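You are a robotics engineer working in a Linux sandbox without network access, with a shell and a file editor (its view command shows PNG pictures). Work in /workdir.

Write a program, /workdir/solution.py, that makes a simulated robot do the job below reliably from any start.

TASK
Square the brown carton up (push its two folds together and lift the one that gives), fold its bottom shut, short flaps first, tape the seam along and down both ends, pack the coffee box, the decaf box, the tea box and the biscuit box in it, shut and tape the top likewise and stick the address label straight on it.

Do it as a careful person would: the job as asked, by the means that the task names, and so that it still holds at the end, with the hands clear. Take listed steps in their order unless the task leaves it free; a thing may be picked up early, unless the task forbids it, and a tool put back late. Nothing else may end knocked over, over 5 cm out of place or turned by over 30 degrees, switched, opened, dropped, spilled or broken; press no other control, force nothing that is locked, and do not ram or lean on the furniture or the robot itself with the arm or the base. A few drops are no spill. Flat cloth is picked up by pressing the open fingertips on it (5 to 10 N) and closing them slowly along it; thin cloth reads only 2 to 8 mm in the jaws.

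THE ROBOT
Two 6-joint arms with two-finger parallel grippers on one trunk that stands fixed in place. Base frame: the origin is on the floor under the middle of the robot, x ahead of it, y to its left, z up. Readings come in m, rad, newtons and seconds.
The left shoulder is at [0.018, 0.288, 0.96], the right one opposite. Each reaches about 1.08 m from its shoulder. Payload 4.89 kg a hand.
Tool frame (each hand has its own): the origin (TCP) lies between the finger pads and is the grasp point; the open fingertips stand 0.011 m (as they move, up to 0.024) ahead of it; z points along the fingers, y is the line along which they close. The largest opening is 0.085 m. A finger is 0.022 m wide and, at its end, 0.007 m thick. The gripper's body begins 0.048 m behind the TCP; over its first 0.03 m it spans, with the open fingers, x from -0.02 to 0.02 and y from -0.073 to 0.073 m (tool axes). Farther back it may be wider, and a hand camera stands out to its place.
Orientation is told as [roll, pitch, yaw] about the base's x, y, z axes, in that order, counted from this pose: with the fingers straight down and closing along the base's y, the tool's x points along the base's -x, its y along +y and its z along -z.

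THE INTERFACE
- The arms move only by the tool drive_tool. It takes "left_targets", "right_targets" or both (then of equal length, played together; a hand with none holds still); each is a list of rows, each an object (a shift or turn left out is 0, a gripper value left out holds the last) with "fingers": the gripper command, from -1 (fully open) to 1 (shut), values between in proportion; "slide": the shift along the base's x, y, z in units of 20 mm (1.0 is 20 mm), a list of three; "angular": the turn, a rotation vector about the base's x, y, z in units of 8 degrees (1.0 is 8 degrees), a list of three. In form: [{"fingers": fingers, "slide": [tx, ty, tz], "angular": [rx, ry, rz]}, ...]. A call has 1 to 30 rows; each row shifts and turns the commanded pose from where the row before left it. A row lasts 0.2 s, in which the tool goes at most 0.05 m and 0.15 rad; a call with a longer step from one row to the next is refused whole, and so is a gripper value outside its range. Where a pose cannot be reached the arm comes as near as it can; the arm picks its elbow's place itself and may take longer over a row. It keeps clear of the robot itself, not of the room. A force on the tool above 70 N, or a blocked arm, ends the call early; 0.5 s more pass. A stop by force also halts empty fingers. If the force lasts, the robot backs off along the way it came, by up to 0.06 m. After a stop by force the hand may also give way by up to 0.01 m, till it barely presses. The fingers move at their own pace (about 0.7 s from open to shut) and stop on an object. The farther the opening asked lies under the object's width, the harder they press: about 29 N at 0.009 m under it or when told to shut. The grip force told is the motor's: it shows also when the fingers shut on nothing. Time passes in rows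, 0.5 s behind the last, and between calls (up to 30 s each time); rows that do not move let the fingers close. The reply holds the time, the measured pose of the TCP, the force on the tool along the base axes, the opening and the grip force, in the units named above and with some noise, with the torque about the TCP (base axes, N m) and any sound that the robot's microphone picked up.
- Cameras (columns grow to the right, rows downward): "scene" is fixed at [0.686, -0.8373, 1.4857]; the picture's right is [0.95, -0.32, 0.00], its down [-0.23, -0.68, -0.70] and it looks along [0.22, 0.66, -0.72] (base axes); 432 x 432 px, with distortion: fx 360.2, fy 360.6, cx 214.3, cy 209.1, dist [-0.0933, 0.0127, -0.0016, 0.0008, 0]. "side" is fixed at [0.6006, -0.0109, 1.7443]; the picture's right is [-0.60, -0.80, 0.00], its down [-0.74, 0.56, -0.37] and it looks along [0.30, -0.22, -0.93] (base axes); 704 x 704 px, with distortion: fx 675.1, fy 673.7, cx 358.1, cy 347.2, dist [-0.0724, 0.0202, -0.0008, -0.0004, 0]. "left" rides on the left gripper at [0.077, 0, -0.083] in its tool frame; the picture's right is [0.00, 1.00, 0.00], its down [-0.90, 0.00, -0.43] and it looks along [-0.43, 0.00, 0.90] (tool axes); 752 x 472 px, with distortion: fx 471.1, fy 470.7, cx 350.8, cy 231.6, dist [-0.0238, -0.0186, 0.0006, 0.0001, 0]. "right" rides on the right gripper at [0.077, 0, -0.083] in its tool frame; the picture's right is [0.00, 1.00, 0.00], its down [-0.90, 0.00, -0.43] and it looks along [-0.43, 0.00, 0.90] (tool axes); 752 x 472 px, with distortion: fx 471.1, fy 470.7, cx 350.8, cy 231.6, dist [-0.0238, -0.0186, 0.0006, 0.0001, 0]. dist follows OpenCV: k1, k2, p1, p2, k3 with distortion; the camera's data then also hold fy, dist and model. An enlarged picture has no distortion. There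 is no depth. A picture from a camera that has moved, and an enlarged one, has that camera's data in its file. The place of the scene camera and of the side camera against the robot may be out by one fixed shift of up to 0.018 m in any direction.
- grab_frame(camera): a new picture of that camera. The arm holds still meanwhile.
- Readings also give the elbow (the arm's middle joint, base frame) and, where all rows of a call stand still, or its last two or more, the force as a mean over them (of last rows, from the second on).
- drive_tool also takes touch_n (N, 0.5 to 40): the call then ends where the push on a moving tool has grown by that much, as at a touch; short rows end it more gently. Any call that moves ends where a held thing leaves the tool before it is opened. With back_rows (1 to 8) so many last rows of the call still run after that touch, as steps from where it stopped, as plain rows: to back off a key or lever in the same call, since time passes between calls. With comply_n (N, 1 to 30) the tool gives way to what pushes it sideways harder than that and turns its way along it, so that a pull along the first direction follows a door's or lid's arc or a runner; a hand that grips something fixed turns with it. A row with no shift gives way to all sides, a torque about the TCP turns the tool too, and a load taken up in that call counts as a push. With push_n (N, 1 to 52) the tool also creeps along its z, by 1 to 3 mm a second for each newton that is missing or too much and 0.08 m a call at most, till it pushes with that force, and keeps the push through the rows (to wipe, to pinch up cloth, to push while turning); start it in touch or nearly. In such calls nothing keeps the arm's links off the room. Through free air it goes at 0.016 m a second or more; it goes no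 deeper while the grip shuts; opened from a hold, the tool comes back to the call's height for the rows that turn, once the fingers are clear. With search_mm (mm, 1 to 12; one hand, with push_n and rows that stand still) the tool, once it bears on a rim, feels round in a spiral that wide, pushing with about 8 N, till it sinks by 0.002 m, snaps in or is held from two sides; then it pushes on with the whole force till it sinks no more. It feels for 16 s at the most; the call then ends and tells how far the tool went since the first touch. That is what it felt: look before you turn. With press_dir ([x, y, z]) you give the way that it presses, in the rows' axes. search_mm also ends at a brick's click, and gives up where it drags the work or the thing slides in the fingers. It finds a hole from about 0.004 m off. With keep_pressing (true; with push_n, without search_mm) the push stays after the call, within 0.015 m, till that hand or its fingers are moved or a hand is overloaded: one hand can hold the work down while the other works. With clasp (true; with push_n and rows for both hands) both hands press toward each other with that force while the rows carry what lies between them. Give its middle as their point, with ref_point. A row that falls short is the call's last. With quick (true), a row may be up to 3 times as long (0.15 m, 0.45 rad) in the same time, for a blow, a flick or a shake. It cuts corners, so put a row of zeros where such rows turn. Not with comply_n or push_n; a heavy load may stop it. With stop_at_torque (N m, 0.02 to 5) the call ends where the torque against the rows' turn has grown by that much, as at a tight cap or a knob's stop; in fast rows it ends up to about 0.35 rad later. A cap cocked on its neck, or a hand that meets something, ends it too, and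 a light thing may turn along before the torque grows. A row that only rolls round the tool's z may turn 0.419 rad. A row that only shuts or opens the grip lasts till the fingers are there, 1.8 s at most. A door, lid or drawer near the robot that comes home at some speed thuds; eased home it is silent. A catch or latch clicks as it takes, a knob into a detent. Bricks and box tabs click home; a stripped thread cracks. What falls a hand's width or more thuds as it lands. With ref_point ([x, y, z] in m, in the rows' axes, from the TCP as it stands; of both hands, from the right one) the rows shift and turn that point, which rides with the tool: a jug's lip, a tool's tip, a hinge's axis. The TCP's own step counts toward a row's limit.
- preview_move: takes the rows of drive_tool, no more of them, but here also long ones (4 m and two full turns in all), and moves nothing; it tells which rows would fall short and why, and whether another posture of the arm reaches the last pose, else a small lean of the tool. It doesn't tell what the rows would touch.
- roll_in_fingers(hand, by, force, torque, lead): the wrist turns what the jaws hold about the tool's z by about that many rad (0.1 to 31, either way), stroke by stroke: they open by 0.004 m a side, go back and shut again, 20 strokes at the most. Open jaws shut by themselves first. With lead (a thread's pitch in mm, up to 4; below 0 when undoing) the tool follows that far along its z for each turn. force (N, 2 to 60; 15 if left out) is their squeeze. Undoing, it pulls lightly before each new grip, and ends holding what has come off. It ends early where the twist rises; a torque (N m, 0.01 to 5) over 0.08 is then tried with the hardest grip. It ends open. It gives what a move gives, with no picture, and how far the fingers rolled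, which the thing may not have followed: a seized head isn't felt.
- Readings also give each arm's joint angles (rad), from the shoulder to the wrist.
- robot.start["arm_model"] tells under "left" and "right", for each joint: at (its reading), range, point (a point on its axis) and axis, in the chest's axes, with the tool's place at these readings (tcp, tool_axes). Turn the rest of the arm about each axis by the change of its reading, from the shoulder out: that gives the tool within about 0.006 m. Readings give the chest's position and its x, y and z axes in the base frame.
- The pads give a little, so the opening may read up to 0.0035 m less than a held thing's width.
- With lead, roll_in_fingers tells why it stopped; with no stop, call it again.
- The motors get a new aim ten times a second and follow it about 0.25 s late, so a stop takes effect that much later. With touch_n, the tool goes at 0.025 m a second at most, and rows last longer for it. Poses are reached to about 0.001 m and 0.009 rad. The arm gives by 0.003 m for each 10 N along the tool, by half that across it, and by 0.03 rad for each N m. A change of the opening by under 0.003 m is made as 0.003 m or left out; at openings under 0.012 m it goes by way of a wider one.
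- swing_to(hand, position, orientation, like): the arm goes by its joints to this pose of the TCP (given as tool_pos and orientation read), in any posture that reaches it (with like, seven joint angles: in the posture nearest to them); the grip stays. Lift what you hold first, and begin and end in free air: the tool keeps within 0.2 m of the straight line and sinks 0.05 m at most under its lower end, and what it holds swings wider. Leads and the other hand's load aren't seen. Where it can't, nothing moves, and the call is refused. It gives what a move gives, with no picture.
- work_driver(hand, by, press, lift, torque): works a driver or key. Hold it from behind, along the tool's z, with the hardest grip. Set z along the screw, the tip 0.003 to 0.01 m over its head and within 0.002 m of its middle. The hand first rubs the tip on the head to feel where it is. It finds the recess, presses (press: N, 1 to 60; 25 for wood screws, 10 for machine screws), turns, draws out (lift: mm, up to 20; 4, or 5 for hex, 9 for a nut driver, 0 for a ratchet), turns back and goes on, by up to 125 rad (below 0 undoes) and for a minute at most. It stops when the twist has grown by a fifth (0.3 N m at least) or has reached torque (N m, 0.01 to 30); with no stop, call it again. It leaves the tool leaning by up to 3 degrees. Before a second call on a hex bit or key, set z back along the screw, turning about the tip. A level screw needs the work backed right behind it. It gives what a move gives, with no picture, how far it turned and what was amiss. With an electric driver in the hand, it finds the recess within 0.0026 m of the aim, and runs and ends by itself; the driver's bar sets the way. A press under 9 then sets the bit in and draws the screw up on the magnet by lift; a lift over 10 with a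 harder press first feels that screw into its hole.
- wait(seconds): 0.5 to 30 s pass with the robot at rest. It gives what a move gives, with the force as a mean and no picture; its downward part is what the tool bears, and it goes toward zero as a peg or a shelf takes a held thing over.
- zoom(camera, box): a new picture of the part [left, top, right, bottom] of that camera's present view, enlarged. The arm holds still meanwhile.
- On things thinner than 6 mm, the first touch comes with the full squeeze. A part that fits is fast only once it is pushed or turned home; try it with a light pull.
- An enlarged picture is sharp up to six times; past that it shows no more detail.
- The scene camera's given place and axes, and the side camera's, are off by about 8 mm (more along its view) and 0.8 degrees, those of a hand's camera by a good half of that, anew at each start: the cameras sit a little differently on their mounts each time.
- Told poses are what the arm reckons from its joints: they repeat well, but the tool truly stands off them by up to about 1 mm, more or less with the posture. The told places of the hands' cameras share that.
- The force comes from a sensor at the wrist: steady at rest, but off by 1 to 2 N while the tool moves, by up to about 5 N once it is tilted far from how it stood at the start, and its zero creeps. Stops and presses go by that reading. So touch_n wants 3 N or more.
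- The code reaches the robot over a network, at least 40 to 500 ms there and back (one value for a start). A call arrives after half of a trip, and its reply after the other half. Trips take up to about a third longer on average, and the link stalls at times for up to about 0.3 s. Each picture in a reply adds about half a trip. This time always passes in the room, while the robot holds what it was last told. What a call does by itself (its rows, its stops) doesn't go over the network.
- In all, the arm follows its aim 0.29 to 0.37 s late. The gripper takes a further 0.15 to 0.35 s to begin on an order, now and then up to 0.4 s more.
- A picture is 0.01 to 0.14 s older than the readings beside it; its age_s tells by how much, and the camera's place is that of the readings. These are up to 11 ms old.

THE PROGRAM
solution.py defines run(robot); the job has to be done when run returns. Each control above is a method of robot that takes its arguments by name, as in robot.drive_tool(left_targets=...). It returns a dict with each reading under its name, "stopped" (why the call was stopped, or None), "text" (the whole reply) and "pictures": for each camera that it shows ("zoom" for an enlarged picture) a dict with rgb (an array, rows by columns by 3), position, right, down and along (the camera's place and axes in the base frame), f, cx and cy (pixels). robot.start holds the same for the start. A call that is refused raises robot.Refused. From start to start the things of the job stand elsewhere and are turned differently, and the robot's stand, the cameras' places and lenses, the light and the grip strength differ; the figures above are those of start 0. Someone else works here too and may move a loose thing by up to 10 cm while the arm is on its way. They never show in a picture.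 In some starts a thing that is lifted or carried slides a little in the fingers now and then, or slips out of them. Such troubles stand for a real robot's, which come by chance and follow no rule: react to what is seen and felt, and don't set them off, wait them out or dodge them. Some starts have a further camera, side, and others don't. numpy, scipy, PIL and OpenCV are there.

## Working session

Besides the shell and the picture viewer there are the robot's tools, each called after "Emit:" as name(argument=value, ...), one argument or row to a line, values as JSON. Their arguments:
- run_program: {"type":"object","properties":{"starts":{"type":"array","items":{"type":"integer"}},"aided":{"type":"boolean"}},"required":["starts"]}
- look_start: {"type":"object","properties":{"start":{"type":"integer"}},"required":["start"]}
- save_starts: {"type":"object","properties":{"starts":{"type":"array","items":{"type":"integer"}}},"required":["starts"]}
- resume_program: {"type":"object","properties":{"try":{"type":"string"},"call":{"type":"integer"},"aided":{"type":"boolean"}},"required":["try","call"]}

Start 0 reads:
t: 0.0
left_tool_pos: [0.5463, 0.1265, 1.0296]
left_orientation: [0.0, 0.0, 0.002]
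left_wrist_force: [0.0, 0.0, 0.0]
left_ft_torque: [0.0, 0.0, 0.0]
left_gripper_width: 0.0853
left_grasp_force: 0.0
left_joint angles: [0.305, 0.178, 0.0, 1.669, 1.847, 1.571, 0.307]
left_elbow: [0.1291, 0.391, 1.378]
right_tool_pos: [0.5157, -0.308, 1.0221]
right_orientation: [-0.002, 0.0, 0.0]
right_wrist_force: [0.0, 0.0, 0.0]
right_ft_torque: [0.0, 0.0, 0.0]
right_gripper_width: 0.0853
right_grasp_force: 0.0
right_joint angles: [-0.047, -0.054, 0.0, 1.937, 1.881, 1.573, -0.049]
right_elbow: [0.0369, -0.412, 1.3839]
chest position: [0.0, 0.0, 0.9601]
chest axes: [[1.0, 0.0, 0.0], [0.0, 1.0, 0.0], [0.0, 0.0, 1.0]]
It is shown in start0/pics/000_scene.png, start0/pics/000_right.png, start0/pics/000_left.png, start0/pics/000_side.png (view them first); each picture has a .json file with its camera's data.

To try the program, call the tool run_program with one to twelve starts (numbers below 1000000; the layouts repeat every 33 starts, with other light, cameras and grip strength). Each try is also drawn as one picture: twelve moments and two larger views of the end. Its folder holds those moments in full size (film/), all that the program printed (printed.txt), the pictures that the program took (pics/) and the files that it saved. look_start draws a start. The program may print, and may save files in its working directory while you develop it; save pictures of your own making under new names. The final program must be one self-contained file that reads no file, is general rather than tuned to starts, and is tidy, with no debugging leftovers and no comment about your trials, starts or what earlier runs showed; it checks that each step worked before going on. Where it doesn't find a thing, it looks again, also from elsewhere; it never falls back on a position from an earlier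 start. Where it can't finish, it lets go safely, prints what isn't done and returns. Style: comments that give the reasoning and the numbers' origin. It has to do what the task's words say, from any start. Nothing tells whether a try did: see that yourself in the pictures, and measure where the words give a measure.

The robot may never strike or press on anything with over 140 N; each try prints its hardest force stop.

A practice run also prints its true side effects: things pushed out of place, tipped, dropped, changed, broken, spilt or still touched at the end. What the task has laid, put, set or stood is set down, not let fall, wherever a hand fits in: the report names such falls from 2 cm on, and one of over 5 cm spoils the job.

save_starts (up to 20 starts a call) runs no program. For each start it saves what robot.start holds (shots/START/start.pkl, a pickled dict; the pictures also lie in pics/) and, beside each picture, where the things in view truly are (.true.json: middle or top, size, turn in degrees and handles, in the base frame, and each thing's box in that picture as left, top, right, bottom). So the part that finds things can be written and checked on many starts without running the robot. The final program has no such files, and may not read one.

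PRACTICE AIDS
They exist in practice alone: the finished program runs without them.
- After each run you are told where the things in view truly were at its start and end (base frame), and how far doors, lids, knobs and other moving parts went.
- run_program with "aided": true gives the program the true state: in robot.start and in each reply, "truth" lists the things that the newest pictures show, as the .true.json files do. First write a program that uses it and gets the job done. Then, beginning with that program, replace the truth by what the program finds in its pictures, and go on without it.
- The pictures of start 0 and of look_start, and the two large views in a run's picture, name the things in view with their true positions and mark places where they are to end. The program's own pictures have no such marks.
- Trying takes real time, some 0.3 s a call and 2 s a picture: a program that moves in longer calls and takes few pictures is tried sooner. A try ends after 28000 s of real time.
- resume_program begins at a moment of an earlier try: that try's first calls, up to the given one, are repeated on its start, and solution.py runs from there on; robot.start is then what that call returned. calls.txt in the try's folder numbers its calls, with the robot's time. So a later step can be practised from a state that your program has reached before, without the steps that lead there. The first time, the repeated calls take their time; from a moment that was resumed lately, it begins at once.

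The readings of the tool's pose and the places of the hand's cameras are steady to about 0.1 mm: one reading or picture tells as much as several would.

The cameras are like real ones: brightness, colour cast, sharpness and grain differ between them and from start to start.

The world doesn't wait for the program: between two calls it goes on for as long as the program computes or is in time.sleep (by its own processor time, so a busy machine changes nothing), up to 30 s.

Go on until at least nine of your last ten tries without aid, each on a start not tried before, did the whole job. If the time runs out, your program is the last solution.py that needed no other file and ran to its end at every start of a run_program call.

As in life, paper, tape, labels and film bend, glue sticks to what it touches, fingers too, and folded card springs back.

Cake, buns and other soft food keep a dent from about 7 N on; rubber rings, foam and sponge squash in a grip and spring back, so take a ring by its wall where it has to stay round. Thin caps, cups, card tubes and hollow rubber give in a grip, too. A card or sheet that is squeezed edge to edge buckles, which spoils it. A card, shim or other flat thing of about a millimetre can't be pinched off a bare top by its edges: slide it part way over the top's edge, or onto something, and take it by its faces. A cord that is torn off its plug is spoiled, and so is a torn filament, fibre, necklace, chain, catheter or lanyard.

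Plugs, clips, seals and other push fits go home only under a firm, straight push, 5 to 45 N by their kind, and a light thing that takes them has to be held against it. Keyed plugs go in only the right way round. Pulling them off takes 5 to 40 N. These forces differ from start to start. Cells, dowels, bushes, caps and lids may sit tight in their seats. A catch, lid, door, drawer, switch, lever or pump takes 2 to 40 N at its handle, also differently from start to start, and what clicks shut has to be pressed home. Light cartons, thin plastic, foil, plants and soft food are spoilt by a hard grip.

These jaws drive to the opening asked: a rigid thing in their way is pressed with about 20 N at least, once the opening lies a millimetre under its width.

```bash
cd /workdir; ls -laR . | head -50; nproc; free -g; python3 -c "import sys; print(sys.version)"; pip list 2>/dev/null | head -80
```

```text
.:
total 16
drwxr-xr-x  4 agent agent 4096 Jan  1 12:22 .
drwxr-xr-x 22 root  root  4096 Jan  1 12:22 ..
drwxr-xr-x  2 agent agent 4096 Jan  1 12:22 pics
drwxr-xr-x  3 agent agent 4096 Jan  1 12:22 start0

./pics:
total 8
drwxr-xr-x 2 agent agent 4096 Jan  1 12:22 .
drwxr-xr-x 4 agent agent 4096 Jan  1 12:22 ..

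./start0:
total 12
drwxr-xr-x 3 agent agent 4096 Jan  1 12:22 .
drwxr-xr-x 4 agent agent 4096 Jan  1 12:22 ..
drwxr-xr-x 2 agent agent 4096 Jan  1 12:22 pics

./start0/pics:
total 1788
drwxr-xr-x 2 agent agent   4096 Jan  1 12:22 .
drwxr-xr-x 3 agent agent   4096 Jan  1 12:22 ..
-rw-r--r-- 1 agent agent    274 Jan  1  1970 000_left.json
-rw-r--r-- 1 agent agent 382239 Jan  1  1970 000_left.png
-rw-r--r-- 1 agent agent    277 Jan  1  1970 000_right.json
-rw-r--r-- 1 agent agent 417632 Jan  1  1970 000_right.png
-rw-r--r-- 1 agent agent    276 Jan  1  1970 000_scene.json
-rw-r--r-- 1 agent agent 303241 Jan  1  1970 000_scene.png
-rw-r--r-- 1 agent agent    279 Jan  1  1970 000_side.json
-rw-r--r-- 1 agent agent 694393 Jan  1  1970 000_side.png
2
               total        used        free      shared  buff/cache   available
Mem:               3           0           3           0           0           3
Swap:              0           0           0
3.13.15 (main, Aug  5 2026, 12:25:43) [GCC 15.3.0]
```

View /workdir/start0/pics/000_scene.png

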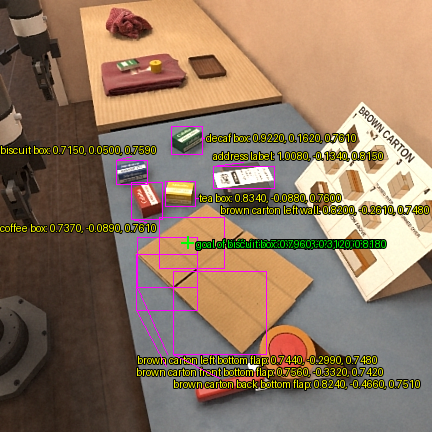

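View /workdir/start0/pics/000_side.png

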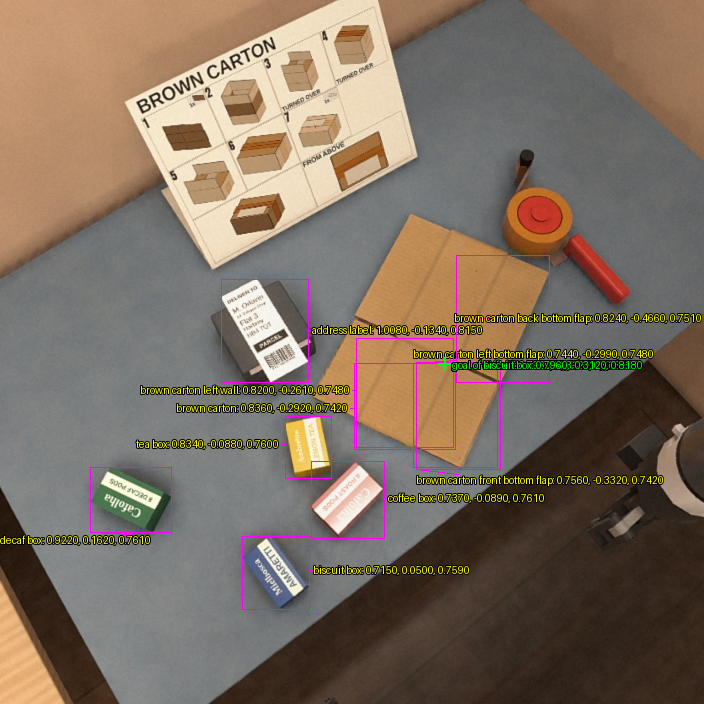

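View /workdir/start0/pics/000_left.png

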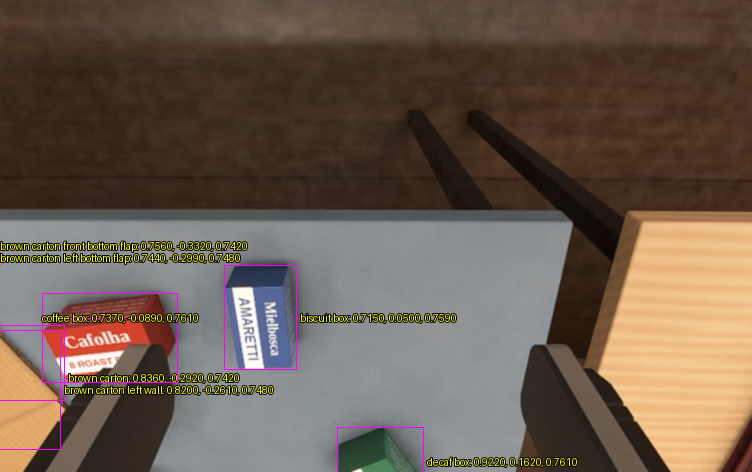

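View /workdir/start0/pics/000_right.png

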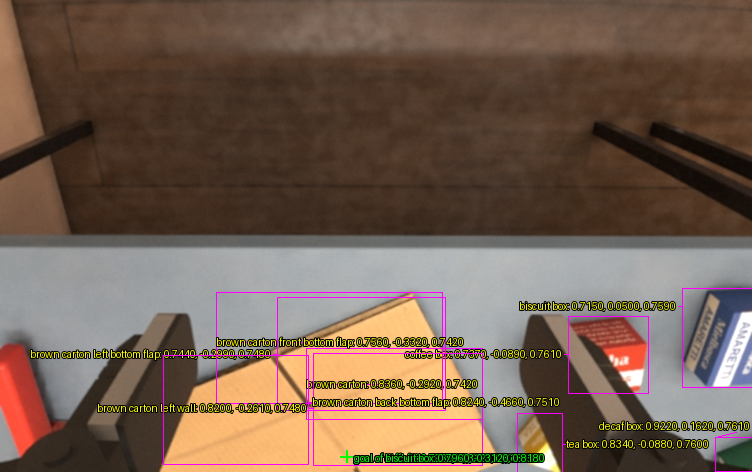

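Emit:
save_starts(
  starts=[0,1,2,3,4,5,6,7,8,9,10,11,12,13,14,15,16,17,18,19],
)

```text
shots/0: start.pkl, pics/000_scene.true.json, pics/000_right.true.json, pics/000_left.true.json, pics/000_side.true.json
shots/1: start.pkl, pics/000_scene.true.json, pics/000_right.true.json, pics/000_left.true.json, pics/000_side.true.json
shots/2: start.pkl, pics/000_scene.true.json, pics/000_right.true.json, pics/000_left.true.json, pics/000_side.true.json
shots/3: start.pkl, pics/000_scene.true.json, pics/000_right.true.json, pics/000_left.true.json, pics/000_side.true.json
shots/4: start.pkl, pics/000_scene.true.json, pics/000_right.true.json, pics/000_left.true.json, pics/000_side.true.json
shots/5: start.pkl, pics/000_scene.true.json, pics/000_right.true.json, pics/000_left.true.json, pics/000_side.true.json
shots/6: start.pkl, pics/000_scene.true.json, pics/000_right.true.json, pics/000_left.true.json, pics/000_side.true.json
shots/7: start.pkl, pics/000_scene.true.json, pics/000_right.true.json, pics/000_left.true.json, pics/000_side.true.json
shots/8: start.pkl, pics/000_scene.true.json, pics/000_right.true.json, pics/000_left.true.json, pics/000_side.true.json
shots/9: start.pkl, pics/000_scene.true.json, pics/000_right.true.json, pics/000_left.true.json, pics/000_side.true.json
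shots/10: start.pkl, pics/000_scene.true.json, pics/000_right.true.json, pics/000_left.true.json, pics/000_side.true.json
shots/11: start.pkl, pics/000_scene.true.json, pics/000_right.true.json, pics/000_left.true.json, pics/000_side.true.json
shots/12: start.pkl, pics/000_scene.true.json, pics/000_right.true.json, pics/000_left.true.json, pics/000_side.true.json
shots/13: start.pkl, pics/000_scene.true.json, pics/000_right.true.json, pics/000_left.true.json, pics/000_side.true.json
shots/14: start.pkl, pics/000_scene.true.json, pics/000_right.true.json, pics/000_left.true.json, pics/000_side.true.json
shots/15: start.pkl, pics/000_scene.true.json, pics/000_right.true.json, pics/000_left.true.json, pics/000_side.true.json
shots/16: start.pkl, pics/000_scene.true.json, pics/000_right.true.json, pics/000_left.true.json, pics/000_side.true.json
shots/17: start.pkl, pics/000_scene.true.json, pics/000_right.true.json, pics/000_left.true.json, pics/000_side.true.json
shots/18: start.pkl, pics/000_scene.true.json, pics/000_right.true.json, pics/000_left.true.json, pics/000_side.true.json
shots/19: start.pkl, pics/000_scene.true.json, pics/000_right.true.json, pics/000_left.true.json, pics/000_side.true.json
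```

```bash
cd /workdir; cat start0/pics/*.json; python3 -c "
import numpy, scipy, cv2, PIL
print(numpy.__version__, scipy.__version__, cv2.__version__, PIL.__version__)
"; python3 -c "import matplotlib; print(matplotlib.__version__)"; python3 -c "import mujoco"; which gcc g++ cc
```

```text
{"position": [0.4702, 0.1262, 1.1122], "right": [-0.002, 1.0, -0.0001], "down": [0.9021, 0.0019, 0.4315], "along": [0.4315, 0.0007, -0.9021], "f": 471.1, "cx": 350.8, "cy": 231.6, "fy": 470.7, "dist": [-0.0238, -0.0186, 0.0006, 0.0001, 0], "model": "radial", "age_s": 0.018}{"position": [0.4392, -0.3087, 1.1048], "right": [-0.0008, 1.0, -0.0012], "down": [0.9024, 0.0013, 0.4309], "along": [0.4309, -0.0008, -0.9024], "f": 471.1, "cx": 350.8, "cy": 231.6, "fy": 470.7, "dist": [-0.0238, -0.0186, 0.0006, 0.0001, 0], "model": "radial", "age_s": 0.017}{"position": [0.686, -0.8373, 1.4857], "right": [0.9466, -0.3225, 0.0], "down": [-0.2311, -0.6783, -0.6974], "along": [0.2249, 0.6602, -0.7166], "f": 360.2, "cx": 214.3, "cy": 209.1, "fy": 360.6, "dist": [-0.0933, 0.0127, -0.0016, 0.0008, 0], "model": "radial", "age_s": 0.09}{"position": [0.6006, -0.0109, 1.7443], "right": [-0.6013, -0.799, 0.0], "down": [-0.7419, 0.5583, -0.3714], "along": [0.2968, -0.2233, -0.9285], "f": 675.1, "cx": 358.1, "cy": 347.2, "fy": 673.7, "dist": [-0.0724, 0.0202, -0.0008, -0.0004, 0], "model": "radial", "age_s": 0.076}2.3.5 1.16.1 4.12.0 12.3.0Traceback (most recent call last):
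  File "<string>", line 1, in <module>
    import matplotlib; print(matplotlib.__version__)
    ^^^^^^^^^^^^^^^^^
ModuleNotFoundError: No module named 'matplotlib'
which: no gcc in (/usr/local/sbin:/usr/local/bin:/usr/sbin:/usr/bin:/sbin:/bin)
which: no g++ in (/usr/local/sbin:/usr/local/bin:/usr/sbin:/usr/bin:/sbin:/bin)
which: no cc in (/usr/local/sbin:/usr/local/bin:/usr/sbin:/usr/bin:/sbin:/bin)
```

```bash
cd /workdir; ls shots/0 shots/0/pics; for c in scene side left right; do echo; echo $c; cat shots/0/pics/000_$c.true.json; done; python3 - <<'E'
import pickle
s=pickle.load(open('shots/0/start.pkl','rb'))
for k,v in s.items():
    if k=='pictures':
        for c,p in v.items(): print(c,{a:(b.shape if a=='rgb' else b) for a,b in p.items()})
    else: print(k,':',v)
E
```

```text
shots/0:
pics
start.pkl

shots/0/pics:
000_left.json
000_left.png
000_left.true.json
000_right.json
000_right.png
000_right.true.json
000_scene.json
000_scene.png
000_scene.true.json
000_side.json
000_side.png
000_side.true.json

scene
{"time_s": 0.0, "things": [{"name": "brown carton", "centre": [0.836, -0.292, 0.742], "size": [0.22, 0.101, 0.004], "yaw": -63.0, "tilt": 0, "foot_top_z": [0.74, 0.743]}, {"name": "coffee box", "centre": [0.737, -0.089, 0.761], "size": [0.09, 0.056, 0.042], "yaw": 99.0, "tilt": 0, "foot_top_z": [0.74, 0.782], "box": [131, 182, 162, 219]}, {"name": "brown carton inside", "top": [0.796, -0.312, 0.818], "size": [0.208, 0.138], "yaw": -63.0}, {"name": "decaf box", "centre": [0.922, 0.162, 0.761], "size": [0.09, 0.056, 0.042], "yaw": 30.0, "tilt": 0, "foot_top_z": [0.74, 0.782], "box": [171, 126, 202, 154]}, {"name": "tea box", "centre": [0.834, -0.088, 0.76], "size": [0.075, 0.052, 0.04], "yaw": -24.0, "tilt": 0, "foot_top_z": [0.74, 0.78], "box": [165, 181, 195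, 206]}, {"name": "biscuit box", "centre": [0.715, 0.05, 0.759], "size": [0.085, 0.048, 0.038], "yaw": 2.0, "tilt": 0, "foot_top_z": [0.74, 0.778], "box": [116, 160, 147, 184]}, {"name": "address label", "centre": [1.008, -0.134, 0.815], "size": [0.062, 0.16, 0.0], "yaw": -95.0, "tilt": 0, "foot_top_z": [0.814, 0.816], "box": [213, 166, 274, 188]}, {"name": "brown carton left bottom flap", "centre": [0.744, -0.299, 0.748], "handles": [[0.728, -0.334, 0.749]], "moves": "turns", "axis": [0.45, -0.89, 0.03], "pivot": [0.778, -0.282, 0.748], "now": 0.0, "shut_open": [90.0, 0.0], "box": [137, 237, 197, 287]}, {"name": "brown carton front bottom flap", "centre": [0.756, -0.332, 0.742], "handles": [[0.714, -0.314, 0.742]], "moves": "turns", "axis": [-0.45, 0.89, 0.0], "pivot": [0.79, -0.315, 0.742], "now": 0.0, "shut_open": [90.0, 0.0], "box": [136, 254, 197, 310]}, {"name": "brown carton left wall", "centre": [0.82, -0.261, 0.748], "moves": "turns", "axis": [-0.89, -0.45, 0.0], "pivot": [0.854, -0.328, 0.749], "now": 2.0, "shut_open": [90.0, 0.0], "box": [159, 217, 224, 268]}, {"name": "brown carton back bottom flap", "centre": [0.824, -0.466, 0.751], "handles": [[0.813, -0.511, 0.751]], "moves": "turns", "axis": [0.45, -0.89, 0.0], "pivot": [0.858, -0.449, 0.751], "now": 0.0, "shut_open": [90.0, 0.0], "box": [173, 271, 266, 354]}]}
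side
{"time_s": 0.0, "things": [{"name": "brown carton", "centre": [0.836, -0.292, 0.742], "size": [0.22, 0.101, 0.004], "yaw": -63.0, "tilt": 0, "foot_top_z": [0.74, 0.743], "box": [354, 363, 455, 449]}, {"name": "coffee box", "centre": [0.737, -0.089, 0.761], "size": [0.09, 0.056, 0.042], "yaw": 99.0, "tilt": 0, "foot_top_z": [0.74, 0.782], "box": [311, 461, 384, 538]}, {"name": "brown carton inside", "top": [0.796, -0.312, 0.818], "size": [0.208, 0.138], "yaw": -63.0}, {"name": "decaf box", "centre": [0.922, 0.162, 0.761], "size": [0.09, 0.056, 0.042], "yaw": 30.0, "tilt": 0, "foot_top_z": [0.74, 0.782], "box": [90, 467, 171, 532]}, {"name": "tea box", "centre": [0.834, -0.088, 0.76], "size": [0.075, 0.052, 0.04], "yaw": -24.0, "tilt": 0, "foot_top_z": [0.74, 0.78], "box": [285, 416, 331, 478]}, {"name": "biscuit box", "centre": [0.715, 0.05, 0.759], "size": [0.085, 0.048, 0.038], "yaw": 2.0, "tilt": 0, "foot_top_z": [0.74, 0.778], "box": [242, 536, 309, 609]}, {"name": "address label", "centre": [1.008, -0.134, 0.815], "size": [0.062, 0.16, 0.0], "yaw": -95.0, "tilt": 0, "foot_top_z": [0.814, 0.816], "box": [221, 279, 308, 382]}, {"name": "brown carton left bottom flap", "centre": [0.744, -0.299, 0.748], "handles": [[0.728, -0.334, 0.749]], "moves": "turns", "axis": [0.45, -0.89, 0.03], "pivot": [0.778, -0.282, 0.748], "now": 0.0, "shut_open": [90.0, 0.0], "box": [413, 363, 497, 467]}, {"name": "brown carton front bottom flap", "centre": [0.756, -0.332, 0.742], "handles": [[0.714, -0.314, 0.742]], "moves": "turns", "axis": [-0.45, 0.89, 0.0], "pivot": [0.79, -0.315, 0.742], "now": 0.0, "shut_open": [90.0, 0.0], "box": [416, 362, 500, 469]}, {"name": "brown carton left wall", "centre": [0.82, -0.261, 0.748], "moves": "turns", "axis": [-0.89, -0.45, 0.0], "pivot": [0.854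, -0.328, 0.749], "now": 2.0, "shut_open": [90.0, 0.0], "box": [356, 338, 453, 447]}, {"name": "brown carton back bottom flap", "centre": [0.824, -0.466, 0.751], "handles": [[0.813, -0.511, 0.751]], "moves": "turns", "axis": [0.45, -0.89, 0.0], "pivot": [0.858, -0.449, 0.751], "now": 0.0, "shut_open": [90.0, 0.0], "box": [456, 255, 549, 382]}]}
left
{"time_s": 0.0, "things": [{"name": "brown carton", "centre": [0.836, -0.292, 0.742], "size": [0.22, 0.101, 0.004], "yaw": -63.0, "tilt": 0, "foot_top_z": [0.74, 0.743], "box": [-12, 325, 64, 400]}, {"name": "coffee box", "centre": [0.737, -0.089, 0.761], "size": [0.09, 0.056, 0.042], "yaw": 99.0, "tilt": 0, "foot_top_z": [0.74, 0.782], "box": [42, 293, 177, 382]}, {"name": "brown carton inside", "top": [0.796, -0.312, 0.818], "size": [0.208, 0.138], "yaw": -63.0}, {"name": "decaf box", "centre": [0.922, 0.162, 0.761], "size": [0.09, 0.056, 0.042], "yaw": 30.0, "tilt": 0, "foot_top_z": [0.74, 0.782], "box": [337, 427, 423, 495]}, {"name": "tea box", "centre": [0.834, -0.088, 0.76], "size": [0.075, 0.052, 0.04], "yaw": -24.0, "tilt": 0, "foot_top_z": [0.74, 0.78]}, {"name": "biscuit box", "centre": [0.715, 0.05, 0.759], "size": [0.085, 0.048, 0.038], "yaw": 2.0, "tilt": 0, "foot_top_z": [0.74, 0.778], "box": [224, 265, 296, 369]}, {"name": "address label", "centre": [1.008, -0.134, 0.815], "size": [0.062, 0.16, 0.0], "yaw": -95.0, "tilt": 0, "foot_top_z": [0.814, 0.816]}, {"name": "brown carton left bottom flap", "centre": [0.744, -0.299, 0.748], "handles": [[0.728, -0.334, 0.749]], "moves": "turns", "axis": [0.45, -0.89, 0.03], "pivot": [0.778, -0.282, 0.748], "now": 0.0, "shut_open": [90.0, 0.0], "box": [-60, 278, -8, 360]}, {"name": "brown carton front bottom flap", "centre": [0.756, -0.332, 0.742], "handles": [[0.714, -0.314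, 0.742]], "moves": "turns", "axis": [-0.45, 0.89, 0.0], "pivot": [0.79, -0.315, 0.742], "now": 0.0, "shut_open": [90.0, 0.0], "box": [-60, 272, -10, 328]}, {"name": "brown carton left wall", "centre": [0.82, -0.261, 0.748], "moves": "turns", "axis": [-0.89, -0.45, 0.0], "pivot": [0.854, -0.328, 0.749], "now": 2.0, "shut_open": [90.0, 0.0], "box": [-59, 330, 60, 449]}, {"name": "brown carton back bottom flap", "centre": [0.824, -0.466, 0.751], "handles": [[0.813, -0.511, 0.751]], "moves": "turns", "axis": [0.45, -0.89, 0.0], "pivot": [0.858, -0.449, 0.751], "now": 0.0, "shut_open": [90.0, 0.0]}]}
right
{"time_s": 0.0, "things": [{"name": "brown carton", "centre": [0.836, -0.292, 0.742], "size": [0.22, 0.101, 0.004], "yaw": -63.0, "tilt": 0, "foot_top_z": [0.74, 0.743], "box": [306, 348, 482, 419]}, {"name": "coffee box", "centre": [0.737, -0.089, 0.761], "size": [0.09, 0.056, 0.042], "yaw": 99.0, "tilt": 0, "foot_top_z": [0.74, 0.782], "box": [568, 316, 648, 393]}, {"name": "brown carton inside", "top": [0.796, -0.312, 0.818], "size": [0.208, 0.138], "yaw": -63.0}, {"name": "decaf box", "centre": [0.922, 0.162, 0.761], "size": [0.09, 0.056, 0.042], "yaw": 30.0, "tilt": 0, "foot_top_z": [0.74, 0.782], "box": [715, 437, 757, 471]}, {"name": "tea box", "centre": [0.834, -0.088, 0.76], "size": [0.075, 0.052, 0.04], "yaw": -24.0, "tilt": 0, "foot_top_z": [0.74, 0.78], "box": [517, 413, 562, 474]}, {"name": "biscuit box", "centre": [0.715, 0.05, 0.759], "size": [0.085, 0.048, 0.038], "yaw": 2.0, "tilt": 0, "foot_top_z": [0.74, 0.778], "box": [682, 288, 762, 387]}, {"name": "address label", "centre": [1.008, -0.134, 0.815], "size": [0.062, 0.16, 0.0], "yaw": -95.0, "tilt": 0, "foot_top_z": [0.814, 0.816]}, {"name": "brown carton left bottom flap", "centre": [0.744, -0.299, 0.748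], "handles": [[0.728, -0.334, 0.749]], "moves": "turns", "axis": [0.45, -0.89, 0.03], "pivot": [0.778, -0.282, 0.748], "now": 0.0, "shut_open": [90.0, 0.0], "box": [277, 297, 445, 410]}, {"name": "brown carton front bottom flap", "centre": [0.756, -0.332, 0.742], "handles": [[0.714, -0.314, 0.742]], "moves": "turns", "axis": [-0.45, 0.89, 0.0], "pivot": [0.79, -0.315, 0.742], "now": 0.0, "shut_open": [90.0, 0.0], "box": [216, 292, 442, 403]}, {"name": "brown carton left wall", "centre": [0.82, -0.261, 0.748], "moves": "turns", "axis": [-0.89, -0.45, 0.0], "pivot": [0.854, -0.328, 0.749], "now": 2.0, "shut_open": [90.0, 0.0], "box": [313, 353, 482, 465]}, {"name": "brown carton back bottom flap", "centre": [0.824, -0.466, 0.751], "handles": [[0.813, -0.511, 0.751]], "moves": "turns", "axis": [0.45, -0.89, 0.0], "pivot": [0.858, -0.449, 0.751], "now": 0.0, "shut_open": [90.0, 0.0], "box": [163, 355, 308, 464]}]}stopped : None
text : t: 0.0
left_tool_pos: [0.5463, 0.1265, 1.0296]
left_orientation: [0.0, 0.0, 0.002]
left_wrist_force: [0.0, 0.0, 0.0]
left_ft_torque: [0.0, 0.0, 0.0]
left_gripper_width: 0.0853
left_grasp_force: 0.0
left_joint angles: [0.305, 0.178, 0.0, 1.669, 1.847, 1.571, 0.307]
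left_elbow: [0.1291, 0.391, 1.378]
right_tool_pos: [0.5157, -0.308, 1.0221]
right_orientation: [-0.002, 0.0, 0.0]
right_wrist_force: [0.0, 0.0, 0.0]
right_ft_torque: [0.0, 0.0, 0.0]
right_gripper_width: 0.0853
right_grasp_force: 0.0
right_joint angles: [-0.047, -0.054, 0.0, 1.937, 1.881, 1.573, -0.049]
right_elbow: [0.0369, -0.412, 1.3839]
chest position: [0.0, 0.0, 0.9601]
chest axes: [[1.0, 0.0, 0.0], [0.0, 1.0, 0.0], [0.0, 0.0, 1.0]]
t : 0.0
left_tool_pos : [0.5463, 0.1265, 1.0296]
left_orientation : [0.0, 0.0, 0.002]
left_wrist_force : [0.0, 0.0, 0.0]
left_ft_torque : [0.0, 0.0, 0.0]
left_gripper_width : 0.0853
left_grasp_force : 0.0
left_joint angles : [0.305, 0.178, 0.0, 1.669, 1.847, 1.571, 0.307]
left_elbow : [0.1291, 0.391, 1.378]
right_tool_pos : [0.5157, -0.308, 1.0221]
right_orientation : [-0.002, 0.0, 0.0]
right_wrist_force : [0.0, 0.0, 0.0]
right_ft_torque : [0.0, 0.0, 0.0]
right_gripper_width : 0.0853
right_grasp_force : 0.0
right_joint angles : [-0.047, -0.054, 0.0, 1.937, 1.881, 1.573, -0.049]
right_elbow : [0.0369, -0.412, 1.3839]
chest position : [0.0, 0.0, 0.9601]
chest axes : [[1.0, 0.0, 0.0], [0.0, 1.0, 0.0], [0.0, 0.0, 1.0]]
scene {'position': array([ 0.686 , -0.8373,  1.4857]), 'right': array([ 0.9466, -0.3225,  0.    ]), 'down': array([-0.2311, -0.6783, -0.6974]), 'along': array([ 0.2249,  0.6602, -0.7166]), 'f': 360.2, 'cx': 214.3, 'cy': 209.1, 'fy': 360.6, 'dist': array([-0.0933,  0.0127, -0.0016,  0.0008,  0.    ]), 'model': 'radial', 'age_s': 0.09, 'rgb': (432, 432, 3)}
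right {'position': array([ 0.4392, -0.3087,  1.1048]), 'right': array([-8.0e-04,  1.0e+00, -1.2e-03]), 'down': array([0.9024, 0.0013, 0.4309]), 'along': array([ 4.309e-01, -8.000e-04, -9.024e-01]), 'f': 471.1, 'cx': 350.8, 'cy': 231.6, 'fy': 470.7, 'dist': array([-0.0238, -0.0186,  0.0006,  0.0001,  0.    ]), 'model': 'radial', 'age_s': 0.017, 'rgb': (472, 752, 3)}
left {'position': array([0.4702, 0.1262, 1.1122]), 'right': array([-2.e-03,  1.e+00, -1.e-04]), 'down': array([0.9021, 0.0019, 0.4315]), 'along': array([ 4.315e-01,  7.000e-04, -9.021e-01]), 'f': 471.1, 'cx': 350.8, 'cy': 231.6, 'fy': 470.7, 'dist': array([-0.0238, -0.0186,  0.0006,  0.0001,  0.    ]), 'model': 'radial', 'age_s': 0.018, 'rgb': (472, 752, 3)}
side {'position': array([ 0.6006, -0.0109,  1.7443]), 'right': array([-0.6013, -0.799 ,  0.    ]), 'down': array([-0.7419,  0.5583, -0.3714]), 'along': array([ 0.2968, -0.2233, -0.9285]), 'f': 675.1, 'cx': 358.1, 'cy': 347.2, 'fy': 673.7, 'dist': array([-0.0724,  0.0202, -0.0008, -0.0004,  0.    ]), 'model': 'radial', 'age_s': 0.076, 'rgb': (704, 704, 3)}
arm_model : {'left': {'at': [0.30491, 0.17733, 0.0, 1.66906, 1.84656, 1.5708, 0.30648], 'range': [[-2.96706, 2.96706], [-1.65806, 1.95477], [0.0, 0.0], [0.03491, 2.86234], [-1.15192, 4.76475], [-2.96706, 2.96706], [-3.05433, 3.05433]], 'point': [[0.06, 0.42, 0.0], [0.0186, 0.2884, 0.0], [0.0186, 0.2884, 0.0], [0.1294, 0.3908, 0.4183], [0.4892, 0.2775, 0.3117], [0.4511, 0.1564, 0.3117], [0.5465, 0.1264, 0.2117]], 'axis': [[0.0, 0.0, -1.0], [0.3003, 0.9539, 0.0], [0.0, 0.0, 0.0], [0.3003, 0.9539, 0.0], [-0.3003, -0.9539, 0.0], [0.9539, -0.3003, 0.0002], [-0.0002, 0.0, 1.0]], 'slides': [False, False, False, False, False, False, False], 'tcp': [0.5465, 0.1264, 0.0697], 'tool_axes': [[-1.0, -0.0015, -0.0002],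 [-0.0015, 1.0, 0.0], [0.0002, 0.0, -1.0]]}, 'right': {'at': [-0.048, -0.05463, 0.0, 1.93679, 1.88199, 1.57184, -0.048], 'range': [[-2.96706, 2.96706], [-1.65806, 1.95477], [0.0, 0.0], [0.03491, 2.86234], [-1.15192, 4.76475], [-2.96706, 2.96706], [-3.05433, 3.05433]], 'point': [[0.06, -0.42, 0.0], [0.0666, -0.2822, 0.0], [0.0666, -0.2822, 0.0], [0.0372, -0.4119, 0.4244], [0.4099, -0.4298, 0.3043], [0.416, -0.3029, 0.3043], [0.5159, -0.3078, 0.2043]], 'axis': [[0.0, 0.0, 1.0], [0.0479, 0.9989, 0.0], [0.0, 0.0, 0.0], [0.0479, 0.9989, 0.0], [-0.0479, -0.9989, 0.0], [-0.9989, 0.0479, 0.0001], [-0.0001, -0.001, -1.0]], 'slides': [False, False, False, False, False, False, False], 'tcp': [0.5158, -0.308, 0.0622], 'tool_axes': [[-1.0, -0.0001, 0.0001], [-0.0001, 1.0, -0.001], [-0.0001, -0.001, -1.0]]}}
```

```bash
cd /workdir; python3 - <<'E'
import pickle, json, numpy as np
from PIL import Image
for i in range(20):
    s=pickle.load(open(f'shots/{i}/start.pkl','rb'))
    t=json.load(open(f'shots/{i}/pics/000_scene.true.json'))
    print(i, list(s['pictures'].keys()), s['left_tool_pos'], s['right_tool_pos'], s['chest position'], s['pictures']['scene']['position'], s['pictures']['side']['position'] if 'side' in s['pictures'] else None, s['pictures']['scene']['rgb'].shape, s['pictures']['scene']['f'], s['pictures']['left']['f'])
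    for th in t['things']:
        if 'size' in th: print('    ',th['name'],th.get('centre',th.get('top')),th['size'],th['yaw'])
ims=[pickle.load(open(f'shots/{i}/start.pkl','rb'))['pictures']['scene']['rgb'] for i in range(20)]
import cv2
ims=[cv2.resize(i,(432,432)) for i in ims]
m=np.vstack([np.hstack(ims[r*4:r*4+4]) for r in range(3)])
Image.fromarray(m).save('m_scene.png')
ims=[pickle.load(open(f'shots/{i}/start.pkl','rb'))['pictures']['side']['rgb'] for i in range(20)]
ims=[cv2.resize(i,(600,600)) for i in ims]
m=np.vstack([np.hstack(ims[r*3:r*3+3]) for r in range(3)])
Image.fromarray(m).save('m_side.png')
E
```

```text
0 ['scene', 'right', 'left', 'side'] [0.5463, 0.1265, 1.0296] [0.5157, -0.308, 1.0221] [0.0, 0.0, 0.9601] [ 0.686  -0.8373  1.4857] [ 0.6006 -0.0109  1.7443] (432, 432, 3) 360.2 471.1
     brown carton [0.836, -0.292, 0.742] [0.22, 0.101, 0.004] -63.0
     coffee box [0.737, -0.089, 0.761] [0.09, 0.056, 0.042] 99.0
     brown carton inside [0.796, -0.312, 0.818] [0.208, 0.138] -63.0
     decaf box [0.922, 0.162, 0.761] [0.09, 0.056, 0.042] 30.0
     tea box [0.834, -0.088, 0.76] [0.075, 0.052, 0.04] -24.0
     biscuit box [0.715, 0.05, 0.759] [0.085, 0.048, 0.038] 2.0
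     address label [1.008, -0.134, 0.815] [0.062, 0.16, 0.0] -95.0
1 ['scene', 'right', 'left', 'side'] [0.6441, 0.3242, 1.0664] [0.6697, -0.197, 1.0002] [-0.0001, -0.0, 0.9599] [ 0.4493 -0.7525  1.4551] [0.4657 0.0169 1.8088] (432, 432, 3) 368.0 471.1
     brown carton [0.706, -0.086, 0.742] [0.22, 0.101, 0.004] -94.0
     coffee box [0.554, 0.192, 0.761] [0.09, 0.056, 0.042] -170.0
     brown carton inside [0.662, -0.083, 0.818] [0.208, 0.138] -94.0
     decaf box [0.641, 0.32, 0.761] [0.09, 0.056, 0.042] 138.0
     tea box [0.65, 0.103, 0.76] [0.075, 0.052, 0.04] -99.0
     biscuit box [0.775, 0.206, 0.759] [0.085, 0.048, 0.038] -93.0
     address label [0.893, 0.075, 0.815] [0.062, 0.16, 0.0] -101.0
2 ['scene', 'right', 'left', 'side'] [0.6666, 0.311, 1.0259] [0.5182, -0.2137, 1.0648] [0.0001, 0.0, 0.96] [ 0.642  -0.5968  1.5763] [0.5143 0.1632 1.712 ] (432, 432, 3) 361.4 471.1
     brown carton [0.759, -0.152, 0.742] [0.22, 0.101, 0.004] -94.0
     coffee box [0.669, 0.132, 0.761] [0.09, 0.056, 0.042] 81.0
     brown carton inside [0.715, -0.149, 0.818] [0.208, 0.138] -94.0
     decaf box [0.658, 0.277, 0.761] [0.09, 0.056, 0.042] -172.0
     tea box [0.779, 0.212, 0.76] [0.075, 0.052, 0.04] -52.0
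     biscuit box [0.775, 0.052, 0.759] [0.085, 0.048, 0.038] -114.0
     address label [0.943, 0.042, 0.815] [0.062, 0.16, 0.0] -84.0
3 ['scene', 'right', 'left', 'side'] [0.5859, 0.163, 1.0392] [0.5095, -0.3562, 1.0613] [-0.0001, 0.0001, 0.9599] [0.5643 0.6613 1.3511] [ 0.571  -0.1448  1.8047] (432, 432, 3) 397.3 471.1
     brown carton [0.688, -0.21, 0.742] [0.22, 0.101, 0.004] -91.0
     coffee box [0.768, 0.214, 0.761] [0.09, 0.056, 0.042] -139.0
     brown carton inside [0.643, -0.209, 0.818] [0.208, 0.138] -91.0
     decaf box [0.539, 0.076, 0.761] [0.09, 0.056, 0.042] -30.0
     tea box [0.551, -0.035, 0.76] [0.075, 0.052, 0.04] 172.0
     biscuit box [0.728, 0.046, 0.759] [0.085, 0.048, 0.038] -60.0
     address label [0.865, -0.033, 0.815] [0.062, 0.16, 0.0] -114.0
     red tape gun [0.696, -0.558, 0.769] [0.307, 0.125, 0.058] 3.0
     label feeder [0.867, -0.035, 0.777] [0.12, 0.118, 0.075] -114.0
4 ['scene', 'right', 'left', 'side'] [0.6281, 0.1915, 1.0452] [0.5944, -0.3502, 1.03] [0.0001, -0.0, 0.9599] [ 0.6251 -0.6955  1.6341] [ 0.5129 -0.0559  1.7643] (432, 432, 3) 398.7 471.1
     brown carton [0.76, -0.219, 0.742] [0.22, 0.101, 0.004] -75.0
     coffee box [0.688, -0.051, 0.761] [0.09, 0.056, 0.042] -176.0
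     brown carton inside [0.716, -0.231, 0.818] [0.208, 0.138] -75.0
     decaf box [0.692, 0.048, 0.761] [0.09, 0.056, 0.042] -159.0
     tea box [0.833, 0.017, 0.76] [0.075, 0.052, 0.04] 64.0
     biscuit box [0.955, 0.156, 0.759] [0.085, 0.048, 0.038] -136.0
     address label [0.987, -0.008, 0.815] [0.062, 0.16, 0.0] -80.0
     red tape gun [0.797, -0.607, 0.769] [0.307, 0.125, 0.058] -2.0
5 ['scene', 'right', 'left', 'side'] [0.6396, 0.3078, 1.0572] [0.6574, -0.1815, 0.9816] [-0.0001, -0.0, 0.96] [ 0.6822 -0.6981  1.4947] [0.5038 0.0939 1.8189] (432, 432, 3) 507.2 471.1
     brown carton [0.728, -0.055, 0.742] [0.22, 0.101, 0.004] -97.0
     coffee box [0.634, 0.326, 0.761] [0.09, 0.056, 0.042] 51.0
     brown carton inside [0.684, -0.05, 0.818] [0.208, 0.138] -97.0
     decaf box [0.732, 0.151, 0.761] [0.09, 0.056, 0.042] 6.0
     tea box [0.612, 0.12, 0.76] [0.075, 0.052, 0.04] 166.0
     biscuit box [0.751, 0.304, 0.759] [0.085, 0.048, 0.038] 29.0
     address label [0.916, 0.122, 0.815] [0.062, 0.16, 0.0] -81.0
6 ['scene', 'right', 'left', 'side'] [0.6389, 0.3097, 0.9754] [0.6572, -0.2312, 1.0427] [0.0003, -0.0001, 0.9602] [ 0.3294 -0.6775  1.4074] [ 0.6053 -0.0172  1.8108] (432, 432, 3) 378.3 471.1
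     brown carton [0.747, -0.163, 0.742] [0.22, 0.101, 0.004] -94.0
     coffee box [0.71, 0.072, 0.761] [0.09, 0.056, 0.042] 29.0
     brown carton inside [0.703, -0.16, 0.818] [0.208, 0.138] -94.0
     decaf box [1.057, 0.191, 0.761] [0.09, 0.056, 0.042] -94.0
     tea box [0.731, 0.269, 0.76] [0.075, 0.052, 0.04] -33.0
     biscuit box [0.823, 0.152, 0.759] [0.085, 0.048, 0.038] 99.0
     address label [0.961, 0.057, 0.815] [0.062, 0.16, 0.0] -103.0
7 ['scene', 'right', 'left', 'side'] [0.5468, 0.1233, 1.0038] [0.6334, -0.4431, 1.049] [0.0001, -0.0001, 0.96] [1.0281 0.4613 1.4775] [ 0.5527 -0.2384  1.8446] (432, 432, 3) 376.7 471.1
     brown carton [0.696, -0.295, 0.742] [0.22, 0.101, 0.004] -66.0
     coffee box [0.679, -0.086, 0.761] [0.09, 0.056, 0.042] 7.0
     brown carton inside [0.655, -0.314, 0.818] [0.208, 0.138] -66.0
     decaf box [0.811, -0.072, 0.761] [0.09, 0.056, 0.042] 90.0
     tea box [0.934, -0.209, 0.76] [0.075, 0.052, 0.04] 4.0
     biscuit box [0.766, 0.088, 0.759] [0.085, 0.048, 0.038] -71.0
     address label [0.925, -0.034, 0.815] [0.062, 0.16, 0.0] -92.0
     red tape gun [0.804, -0.642, 0.769] [0.307, 0.125, 0.058] 20.0
8 ['scene', 'right', 'left', 'side'] [0.5222, 0.2031, 1.0372] [0.6348, -0.2355, 1.0626] [-0.0, 0.0001, 0.9601] [ 0.5344 -0.7954  1.3972] [0.5012 0.1369 1.7261] (432, 432, 3) 362.9 471.1
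     brown carton [0.756, -0.195, 0.742] [0.22, 0.101, 0.004] -94.0
     coffee box [0.895, 0.176, 0.761] [0.09, 0.056, 0.042] -3.0
     brown carton inside [0.712, -0.192, 0.818] [0.208, 0.138] -94.0
     decaf box [0.759, 0.237, 0.761] [0.09, 0.056, 0.042] -168.0
     tea box [0.777, -0.013, 0.76] [0.075, 0.052, 0.04] 119.0
     biscuit box [0.665, 0.154, 0.759] [0.085, 0.048, 0.038] -88.0
     address label [0.921, -0.01, 0.815] [0.062, 0.16, 0.0] -105.0
9 ['scene', 'right', 'left', 'side'] [0.6479, 0.2555, 0.9794] [0.6024, -0.2354, 1.0137] [-0.0002, -0.0002, 0.9599] [0.2424 0.2616 1.559 ] [ 0.6595 -0.4747  1.7718] (432, 432, 3) 455.5 471.1
     brown carton [0.777, -0.192, 0.742] [0.22, 0.101, 0.004] -75.0
     coffee box [0.679, 0.074, 0.761] [0.09, 0.056, 0.042] -37.0
     brown carton inside [0.734, -0.204, 0.818] [0.208, 0.138] -75.0
     decaf box [0.708, 0.208, 0.761] [0.09, 0.056, 0.042] 103.0
     tea box [0.813, 0.031, 0.76] [0.075, 0.052, 0.04] -77.0
     biscuit box [0.856, 0.123, 0.759] [0.085, 0.048, 0.038] 164.0
     address label [0.991, 0.025, 0.815] [0.062, 0.16, 0.0] -108.0
10 ['scene', 'right', 'left', 'side'] [0.6858, 0.2767, 1.0118] [0.6678, -0.3279, 0.9804] [-0.0002, 0.0002, 0.96] [ 0.317  -0.7259  1.4136] [ 0.4616 -0.1838  1.7958] (432, 432, 3) 349.3 471.1
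     brown carton [0.668, -0.135, 0.742] [0.22, 0.101, 0.004] -81.0
     coffee box [0.874, 0.213, 0.761] [0.09, 0.056, 0.042] 178.0
     brown carton inside [0.623, -0.142, 0.818] [0.208, 0.138] -81.0
     decaf box [0.603, 0.089, 0.761] [0.09, 0.056, 0.042] -105.0
     tea box [0.734, 0.113, 0.76] [0.075, 0.052, 0.04] -42.0
     biscuit box [0.618, 0.244, 0.759] [0.085, 0.048, 0.038] -51.0
     address label [0.91, 0.062, 0.815] [0.062, 0.16, 0.0] -69.0
11 ['scene', 'right', 'left', 'side'] [0.547, 0.1215, 0.9957] [0.5556, -0.3291, 0.9926] [-0.0001, 0.0, 0.9601] [ 0.5886 -0.7557  1.5627] [ 0.4014 -0.0803  2.1186] (432, 432, 3) 374.6 471.1
     brown carton [0.781, -0.275, 0.742] [0.22, 0.101, 0.004] -101.0
     coffee box [0.658, -0.048, 0.761] [0.09, 0.056, 0.042] -92.0
     brown carton inside [0.737, -0.267, 0.818] [0.208, 0.138] -101.0
     decaf box [0.726, 0.2, 0.761] [0.09, 0.056, 0.042] -146.0
     tea box [0.663, 0.056, 0.76] [0.075, 0.052, 0.04] -159.0
     biscuit box [0.759, -0.061, 0.759] [0.085, 0.048, 0.038] 119.0
     address label [0.922, -0.027, 0.815] [0.062, 0.16, 0.0] -69.0
12 ['scene', 'right', 'left', 'side'] [0.6659, 0.3007, 1.0746] [0.5279, -0.1888, 1.0244] [0.0, 0.0, 0.9602] [0.7385 0.5444 1.5958] [ 0.5842 -0.0162  1.7412] (432, 432, 3) 427.2 471.1
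     brown carton [0.725, -0.104, 0.742] [0.22, 0.101, 0.004] -15.0
     coffee box [0.677, 0.128, 0.761] [0.09, 0.056, 0.042] 11.0
     brown carton inside [0.713, -0.147, 0.818] [0.208, 0.138] -15.0
     decaf box [0.707, 0.233, 0.761] [0.09, 0.056, 0.042] -149.0
     tea box [0.862, 0.09, 0.76] [0.075, 0.052, 0.04] -71.0
     biscuit box [0.75, 0.346, 0.759] [0.085, 0.048, 0.038] 9.0
     address label [0.937, 0.258, 0.815] [0.062, 0.16, 0.0] -105.0
     label feeder [0.94, 0.258, 0.777] [0.12, 0.118, 0.075] -105.0
13 ['scene', 'right', 'left', 'side'] [0.5973, 0.2681, 1.0352] [0.6123, -0.2529, 0.9992] [-0.0001, -0.0001, 0.96] [ 0.7643 -0.7761  1.5889] [0.5522 0.1236 1.783 ] (432, 432, 3) 359.9 471.1
     brown carton [0.803, -0.213, 0.742] [0.22, 0.101, 0.004] -64.0
     coffee box [0.713, 0.05, 0.761] [0.09, 0.056, 0.042] -6.0
     brown carton inside [0.763, -0.233, 0.818] [0.208, 0.138] -64.0
     decaf box [0.733, 0.141, 0.761] [0.09, 0.056, 0.042] 12.0
     tea box [0.856, 0.014, 0.76] [0.075, 0.052, 0.04] 34.0
     biscuit box [0.866, 0.147, 0.759] [0.085, 0.048, 0.038] 174.0
     address label [1.019, 0.053, 0.815] [0.062, 0.16, 0.0] -107.0
14 ['scene', 'right', 'left', 'side'] [0.6153, 0.1923, 1.0627] [0.6264, -0.2674, 1.0463] [0.0, 0.0001, 0.9602] [ 0.6284 -0.8113  1.4822] [ 0.6126 -0.081   1.7679] (432, 432, 3) 379.2 471.1
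     brown carton [0.789, -0.194, 0.742] [0.22, 0.101, 0.004] -112.0
     coffee box [0.8, -0.002, 0.761] [0.09, 0.056, 0.042] -46.0
     brown carton inside [0.748, -0.178, 0.818] [0.208, 0.138] -112.0
     decaf box [0.644, 0.143, 0.761] [0.09, 0.056, 0.042] -81.0
     tea box [0.99, 0.138, 0.76] [0.075, 0.052, 0.04] -72.0
     biscuit box [0.753, 0.125, 0.759] [0.085, 0.048, 0.038] 159.0
     address label [0.989, -0.008, 0.815] [0.062, 0.16, 0.0] -93.0
15 ['scene', 'right', 'left', 'side'] [0.5448, 0.1321, 1.0283] [0.7022, -0.3501, 0.9904] [0.0001, -0.0001, 0.9601] [ 0.3359 -0.7519  1.3973] [ 0.6099 -0.0172  1.7968] (432, 432, 3) 385.5 471.1
     brown carton [0.77, -0.205, 0.742] [0.22, 0.101, 0.004] -90.0
     coffee box [0.757, 0.027, 0.761] [0.09, 0.056, 0.042] 16.0
     brown carton inside [0.725, -0.205, 0.818] [0.208, 0.138] -90.0
     decaf box [0.642, 0.18, 0.761] [0.09, 0.056, 0.042] -93.0
     tea box [0.763, 0.136, 0.76] [0.075, 0.052, 0.04] 19.0
     biscuit box [0.95, -0.104, 0.759] [0.085, 0.048, 0.038] 96.0
     address label [0.933, 0.02, 0.815] [0.062, 0.16, 0.0] -90.0
16 ['scene', 'right', 'left', 'side'] [0.6549, 0.2712, 1.04] [0.515, -0.221, 1.0737] [0.0001, 0.0001, 0.9599] [ 0.5786 -0.6252  1.5792] [0.5857 0.0277 1.7874] (432, 432, 3) 369.2 471.1
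     brown carton [0.746, -0.196, 0.742] [0.22, 0.101, 0.004] -99.0
     coffee box [0.632, 0.109, 0.761] [0.09, 0.056, 0.042] -110.0
     brown carton inside [0.702, -0.188, 0.818] [0.208, 0.138] -99.0
     decaf box [0.643, 0.306, 0.761] [0.09, 0.056, 0.042] -108.0
     tea box [0.75, 0.053, 0.76] [0.075, 0.052, 0.04] 34.0
     biscuit box [0.781, 0.265, 0.759] [0.085, 0.048, 0.038] -97.0
     address label [0.895, 0.098, 0.815] [0.062, 0.16, 0.0] -117.0
     label feeder [0.897, 0.096, 0.777] [0.12, 0.118, 0.075] -117.0
17 ['scene', 'right', 'left', 'side'] [0.5619, 0.3103, 1.0307] [0.6182, -0.2267, 1.0232] [-0.0001, -0.0, 0.9599] [0.6511 0.587  1.5168] [ 0.5276 -0.0133  1.7501] (432, 432, 3) 426.2 471.1
     brown carton [0.78, -0.151, 0.742] [0.22, 0.101, 0.004] -103.0
     coffee box [0.737, 0.061, 0.761] [0.09, 0.056, 0.042] -173.0
     brown carton inside [0.737, -0.141, 0.818] [0.208, 0.138] -103.0
     decaf box [0.755, 0.196, 0.761] [0.09, 0.056, 0.042] -64.0
     tea box [0.831, 0.324, 0.76] [0.075, 0.052, 0.04] -58.0
     biscuit box [0.944, 0.309, 0.759] [0.085, 0.048, 0.038] 1.0
     address label [0.919, 0.127, 0.815] [0.062, 0.16, 0.0] -77.0
18 ['scene', 'right', 'left', 'side'] [0.5995, 0.1892, 1.0142] [0.6634, -0.3197, 0.994] [-0.0001, -0.0, 0.9601] [0.5941 0.6365 1.3874] [ 0.6099 -0.1618  1.7583] (432, 432, 3) 434.1 471.1
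     brown carton [0.806, -0.14, 0.742] [0.22, 0.101, 0.004] -63.0
     coffee box [0.598, 0.017, 0.761] [0.09, 0.056, 0.042] -45.0
     brown carton inside [0.766, -0.16, 0.818] [0.208, 0.138] -63.0
     decaf box [0.64, 0.263, 0.761] [0.09, 0.056, 0.042] 172.0
     tea box [0.698, 0.078, 0.76] [0.075, 0.052, 0.04] -82.0
     biscuit box [0.807, 0.158, 0.759] [0.085, 0.048, 0.038] -82.0
     address label [0.918, 0.109, 0.815] [0.062, 0.16, 0.0] -92.0
     red tape gun [0.756, -0.525, 0.769] [0.307, 0.125, 0.058] -16.0
19 ['scene', 'right', 'left', 'side'] [0.5288, 0.1854, 1.0429] [0.6668, -0.3014, 0.9978] [0.0001, 0.0001, 0.9602] [0.6309 0.4612 1.5663] [ 0.6291 -0.1564  1.7394] (432, 432, 3) 431.2 471.1
     brown carton [0.853, -0.135, 0.742] [0.22, 0.101, 0.004] -96.0
     coffee box [0.708, 0.052, 0.761] [0.09, 0.056, 0.042] 48.0
     brown carton inside [0.809, -0.13, 0.818] [0.208, 0.138] -96.0
     decaf box [0.701, 0.218, 0.761] [0.09, 0.056, 0.042] 43.0
     tea box [0.839, 0.112, 0.76] [0.075, 0.052, 0.04] -22.0
     biscuit box [0.862, 0.248, 0.759] [0.085, 0.048, 0.038] -136.0
     address label [0.986, 0.119, 0.815] [0.062, 0.16, 0.0] -87.0
     red tape gun [0.861, -0.539, 0.769] [0.307, 0.125, 0.058] 10.0
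```

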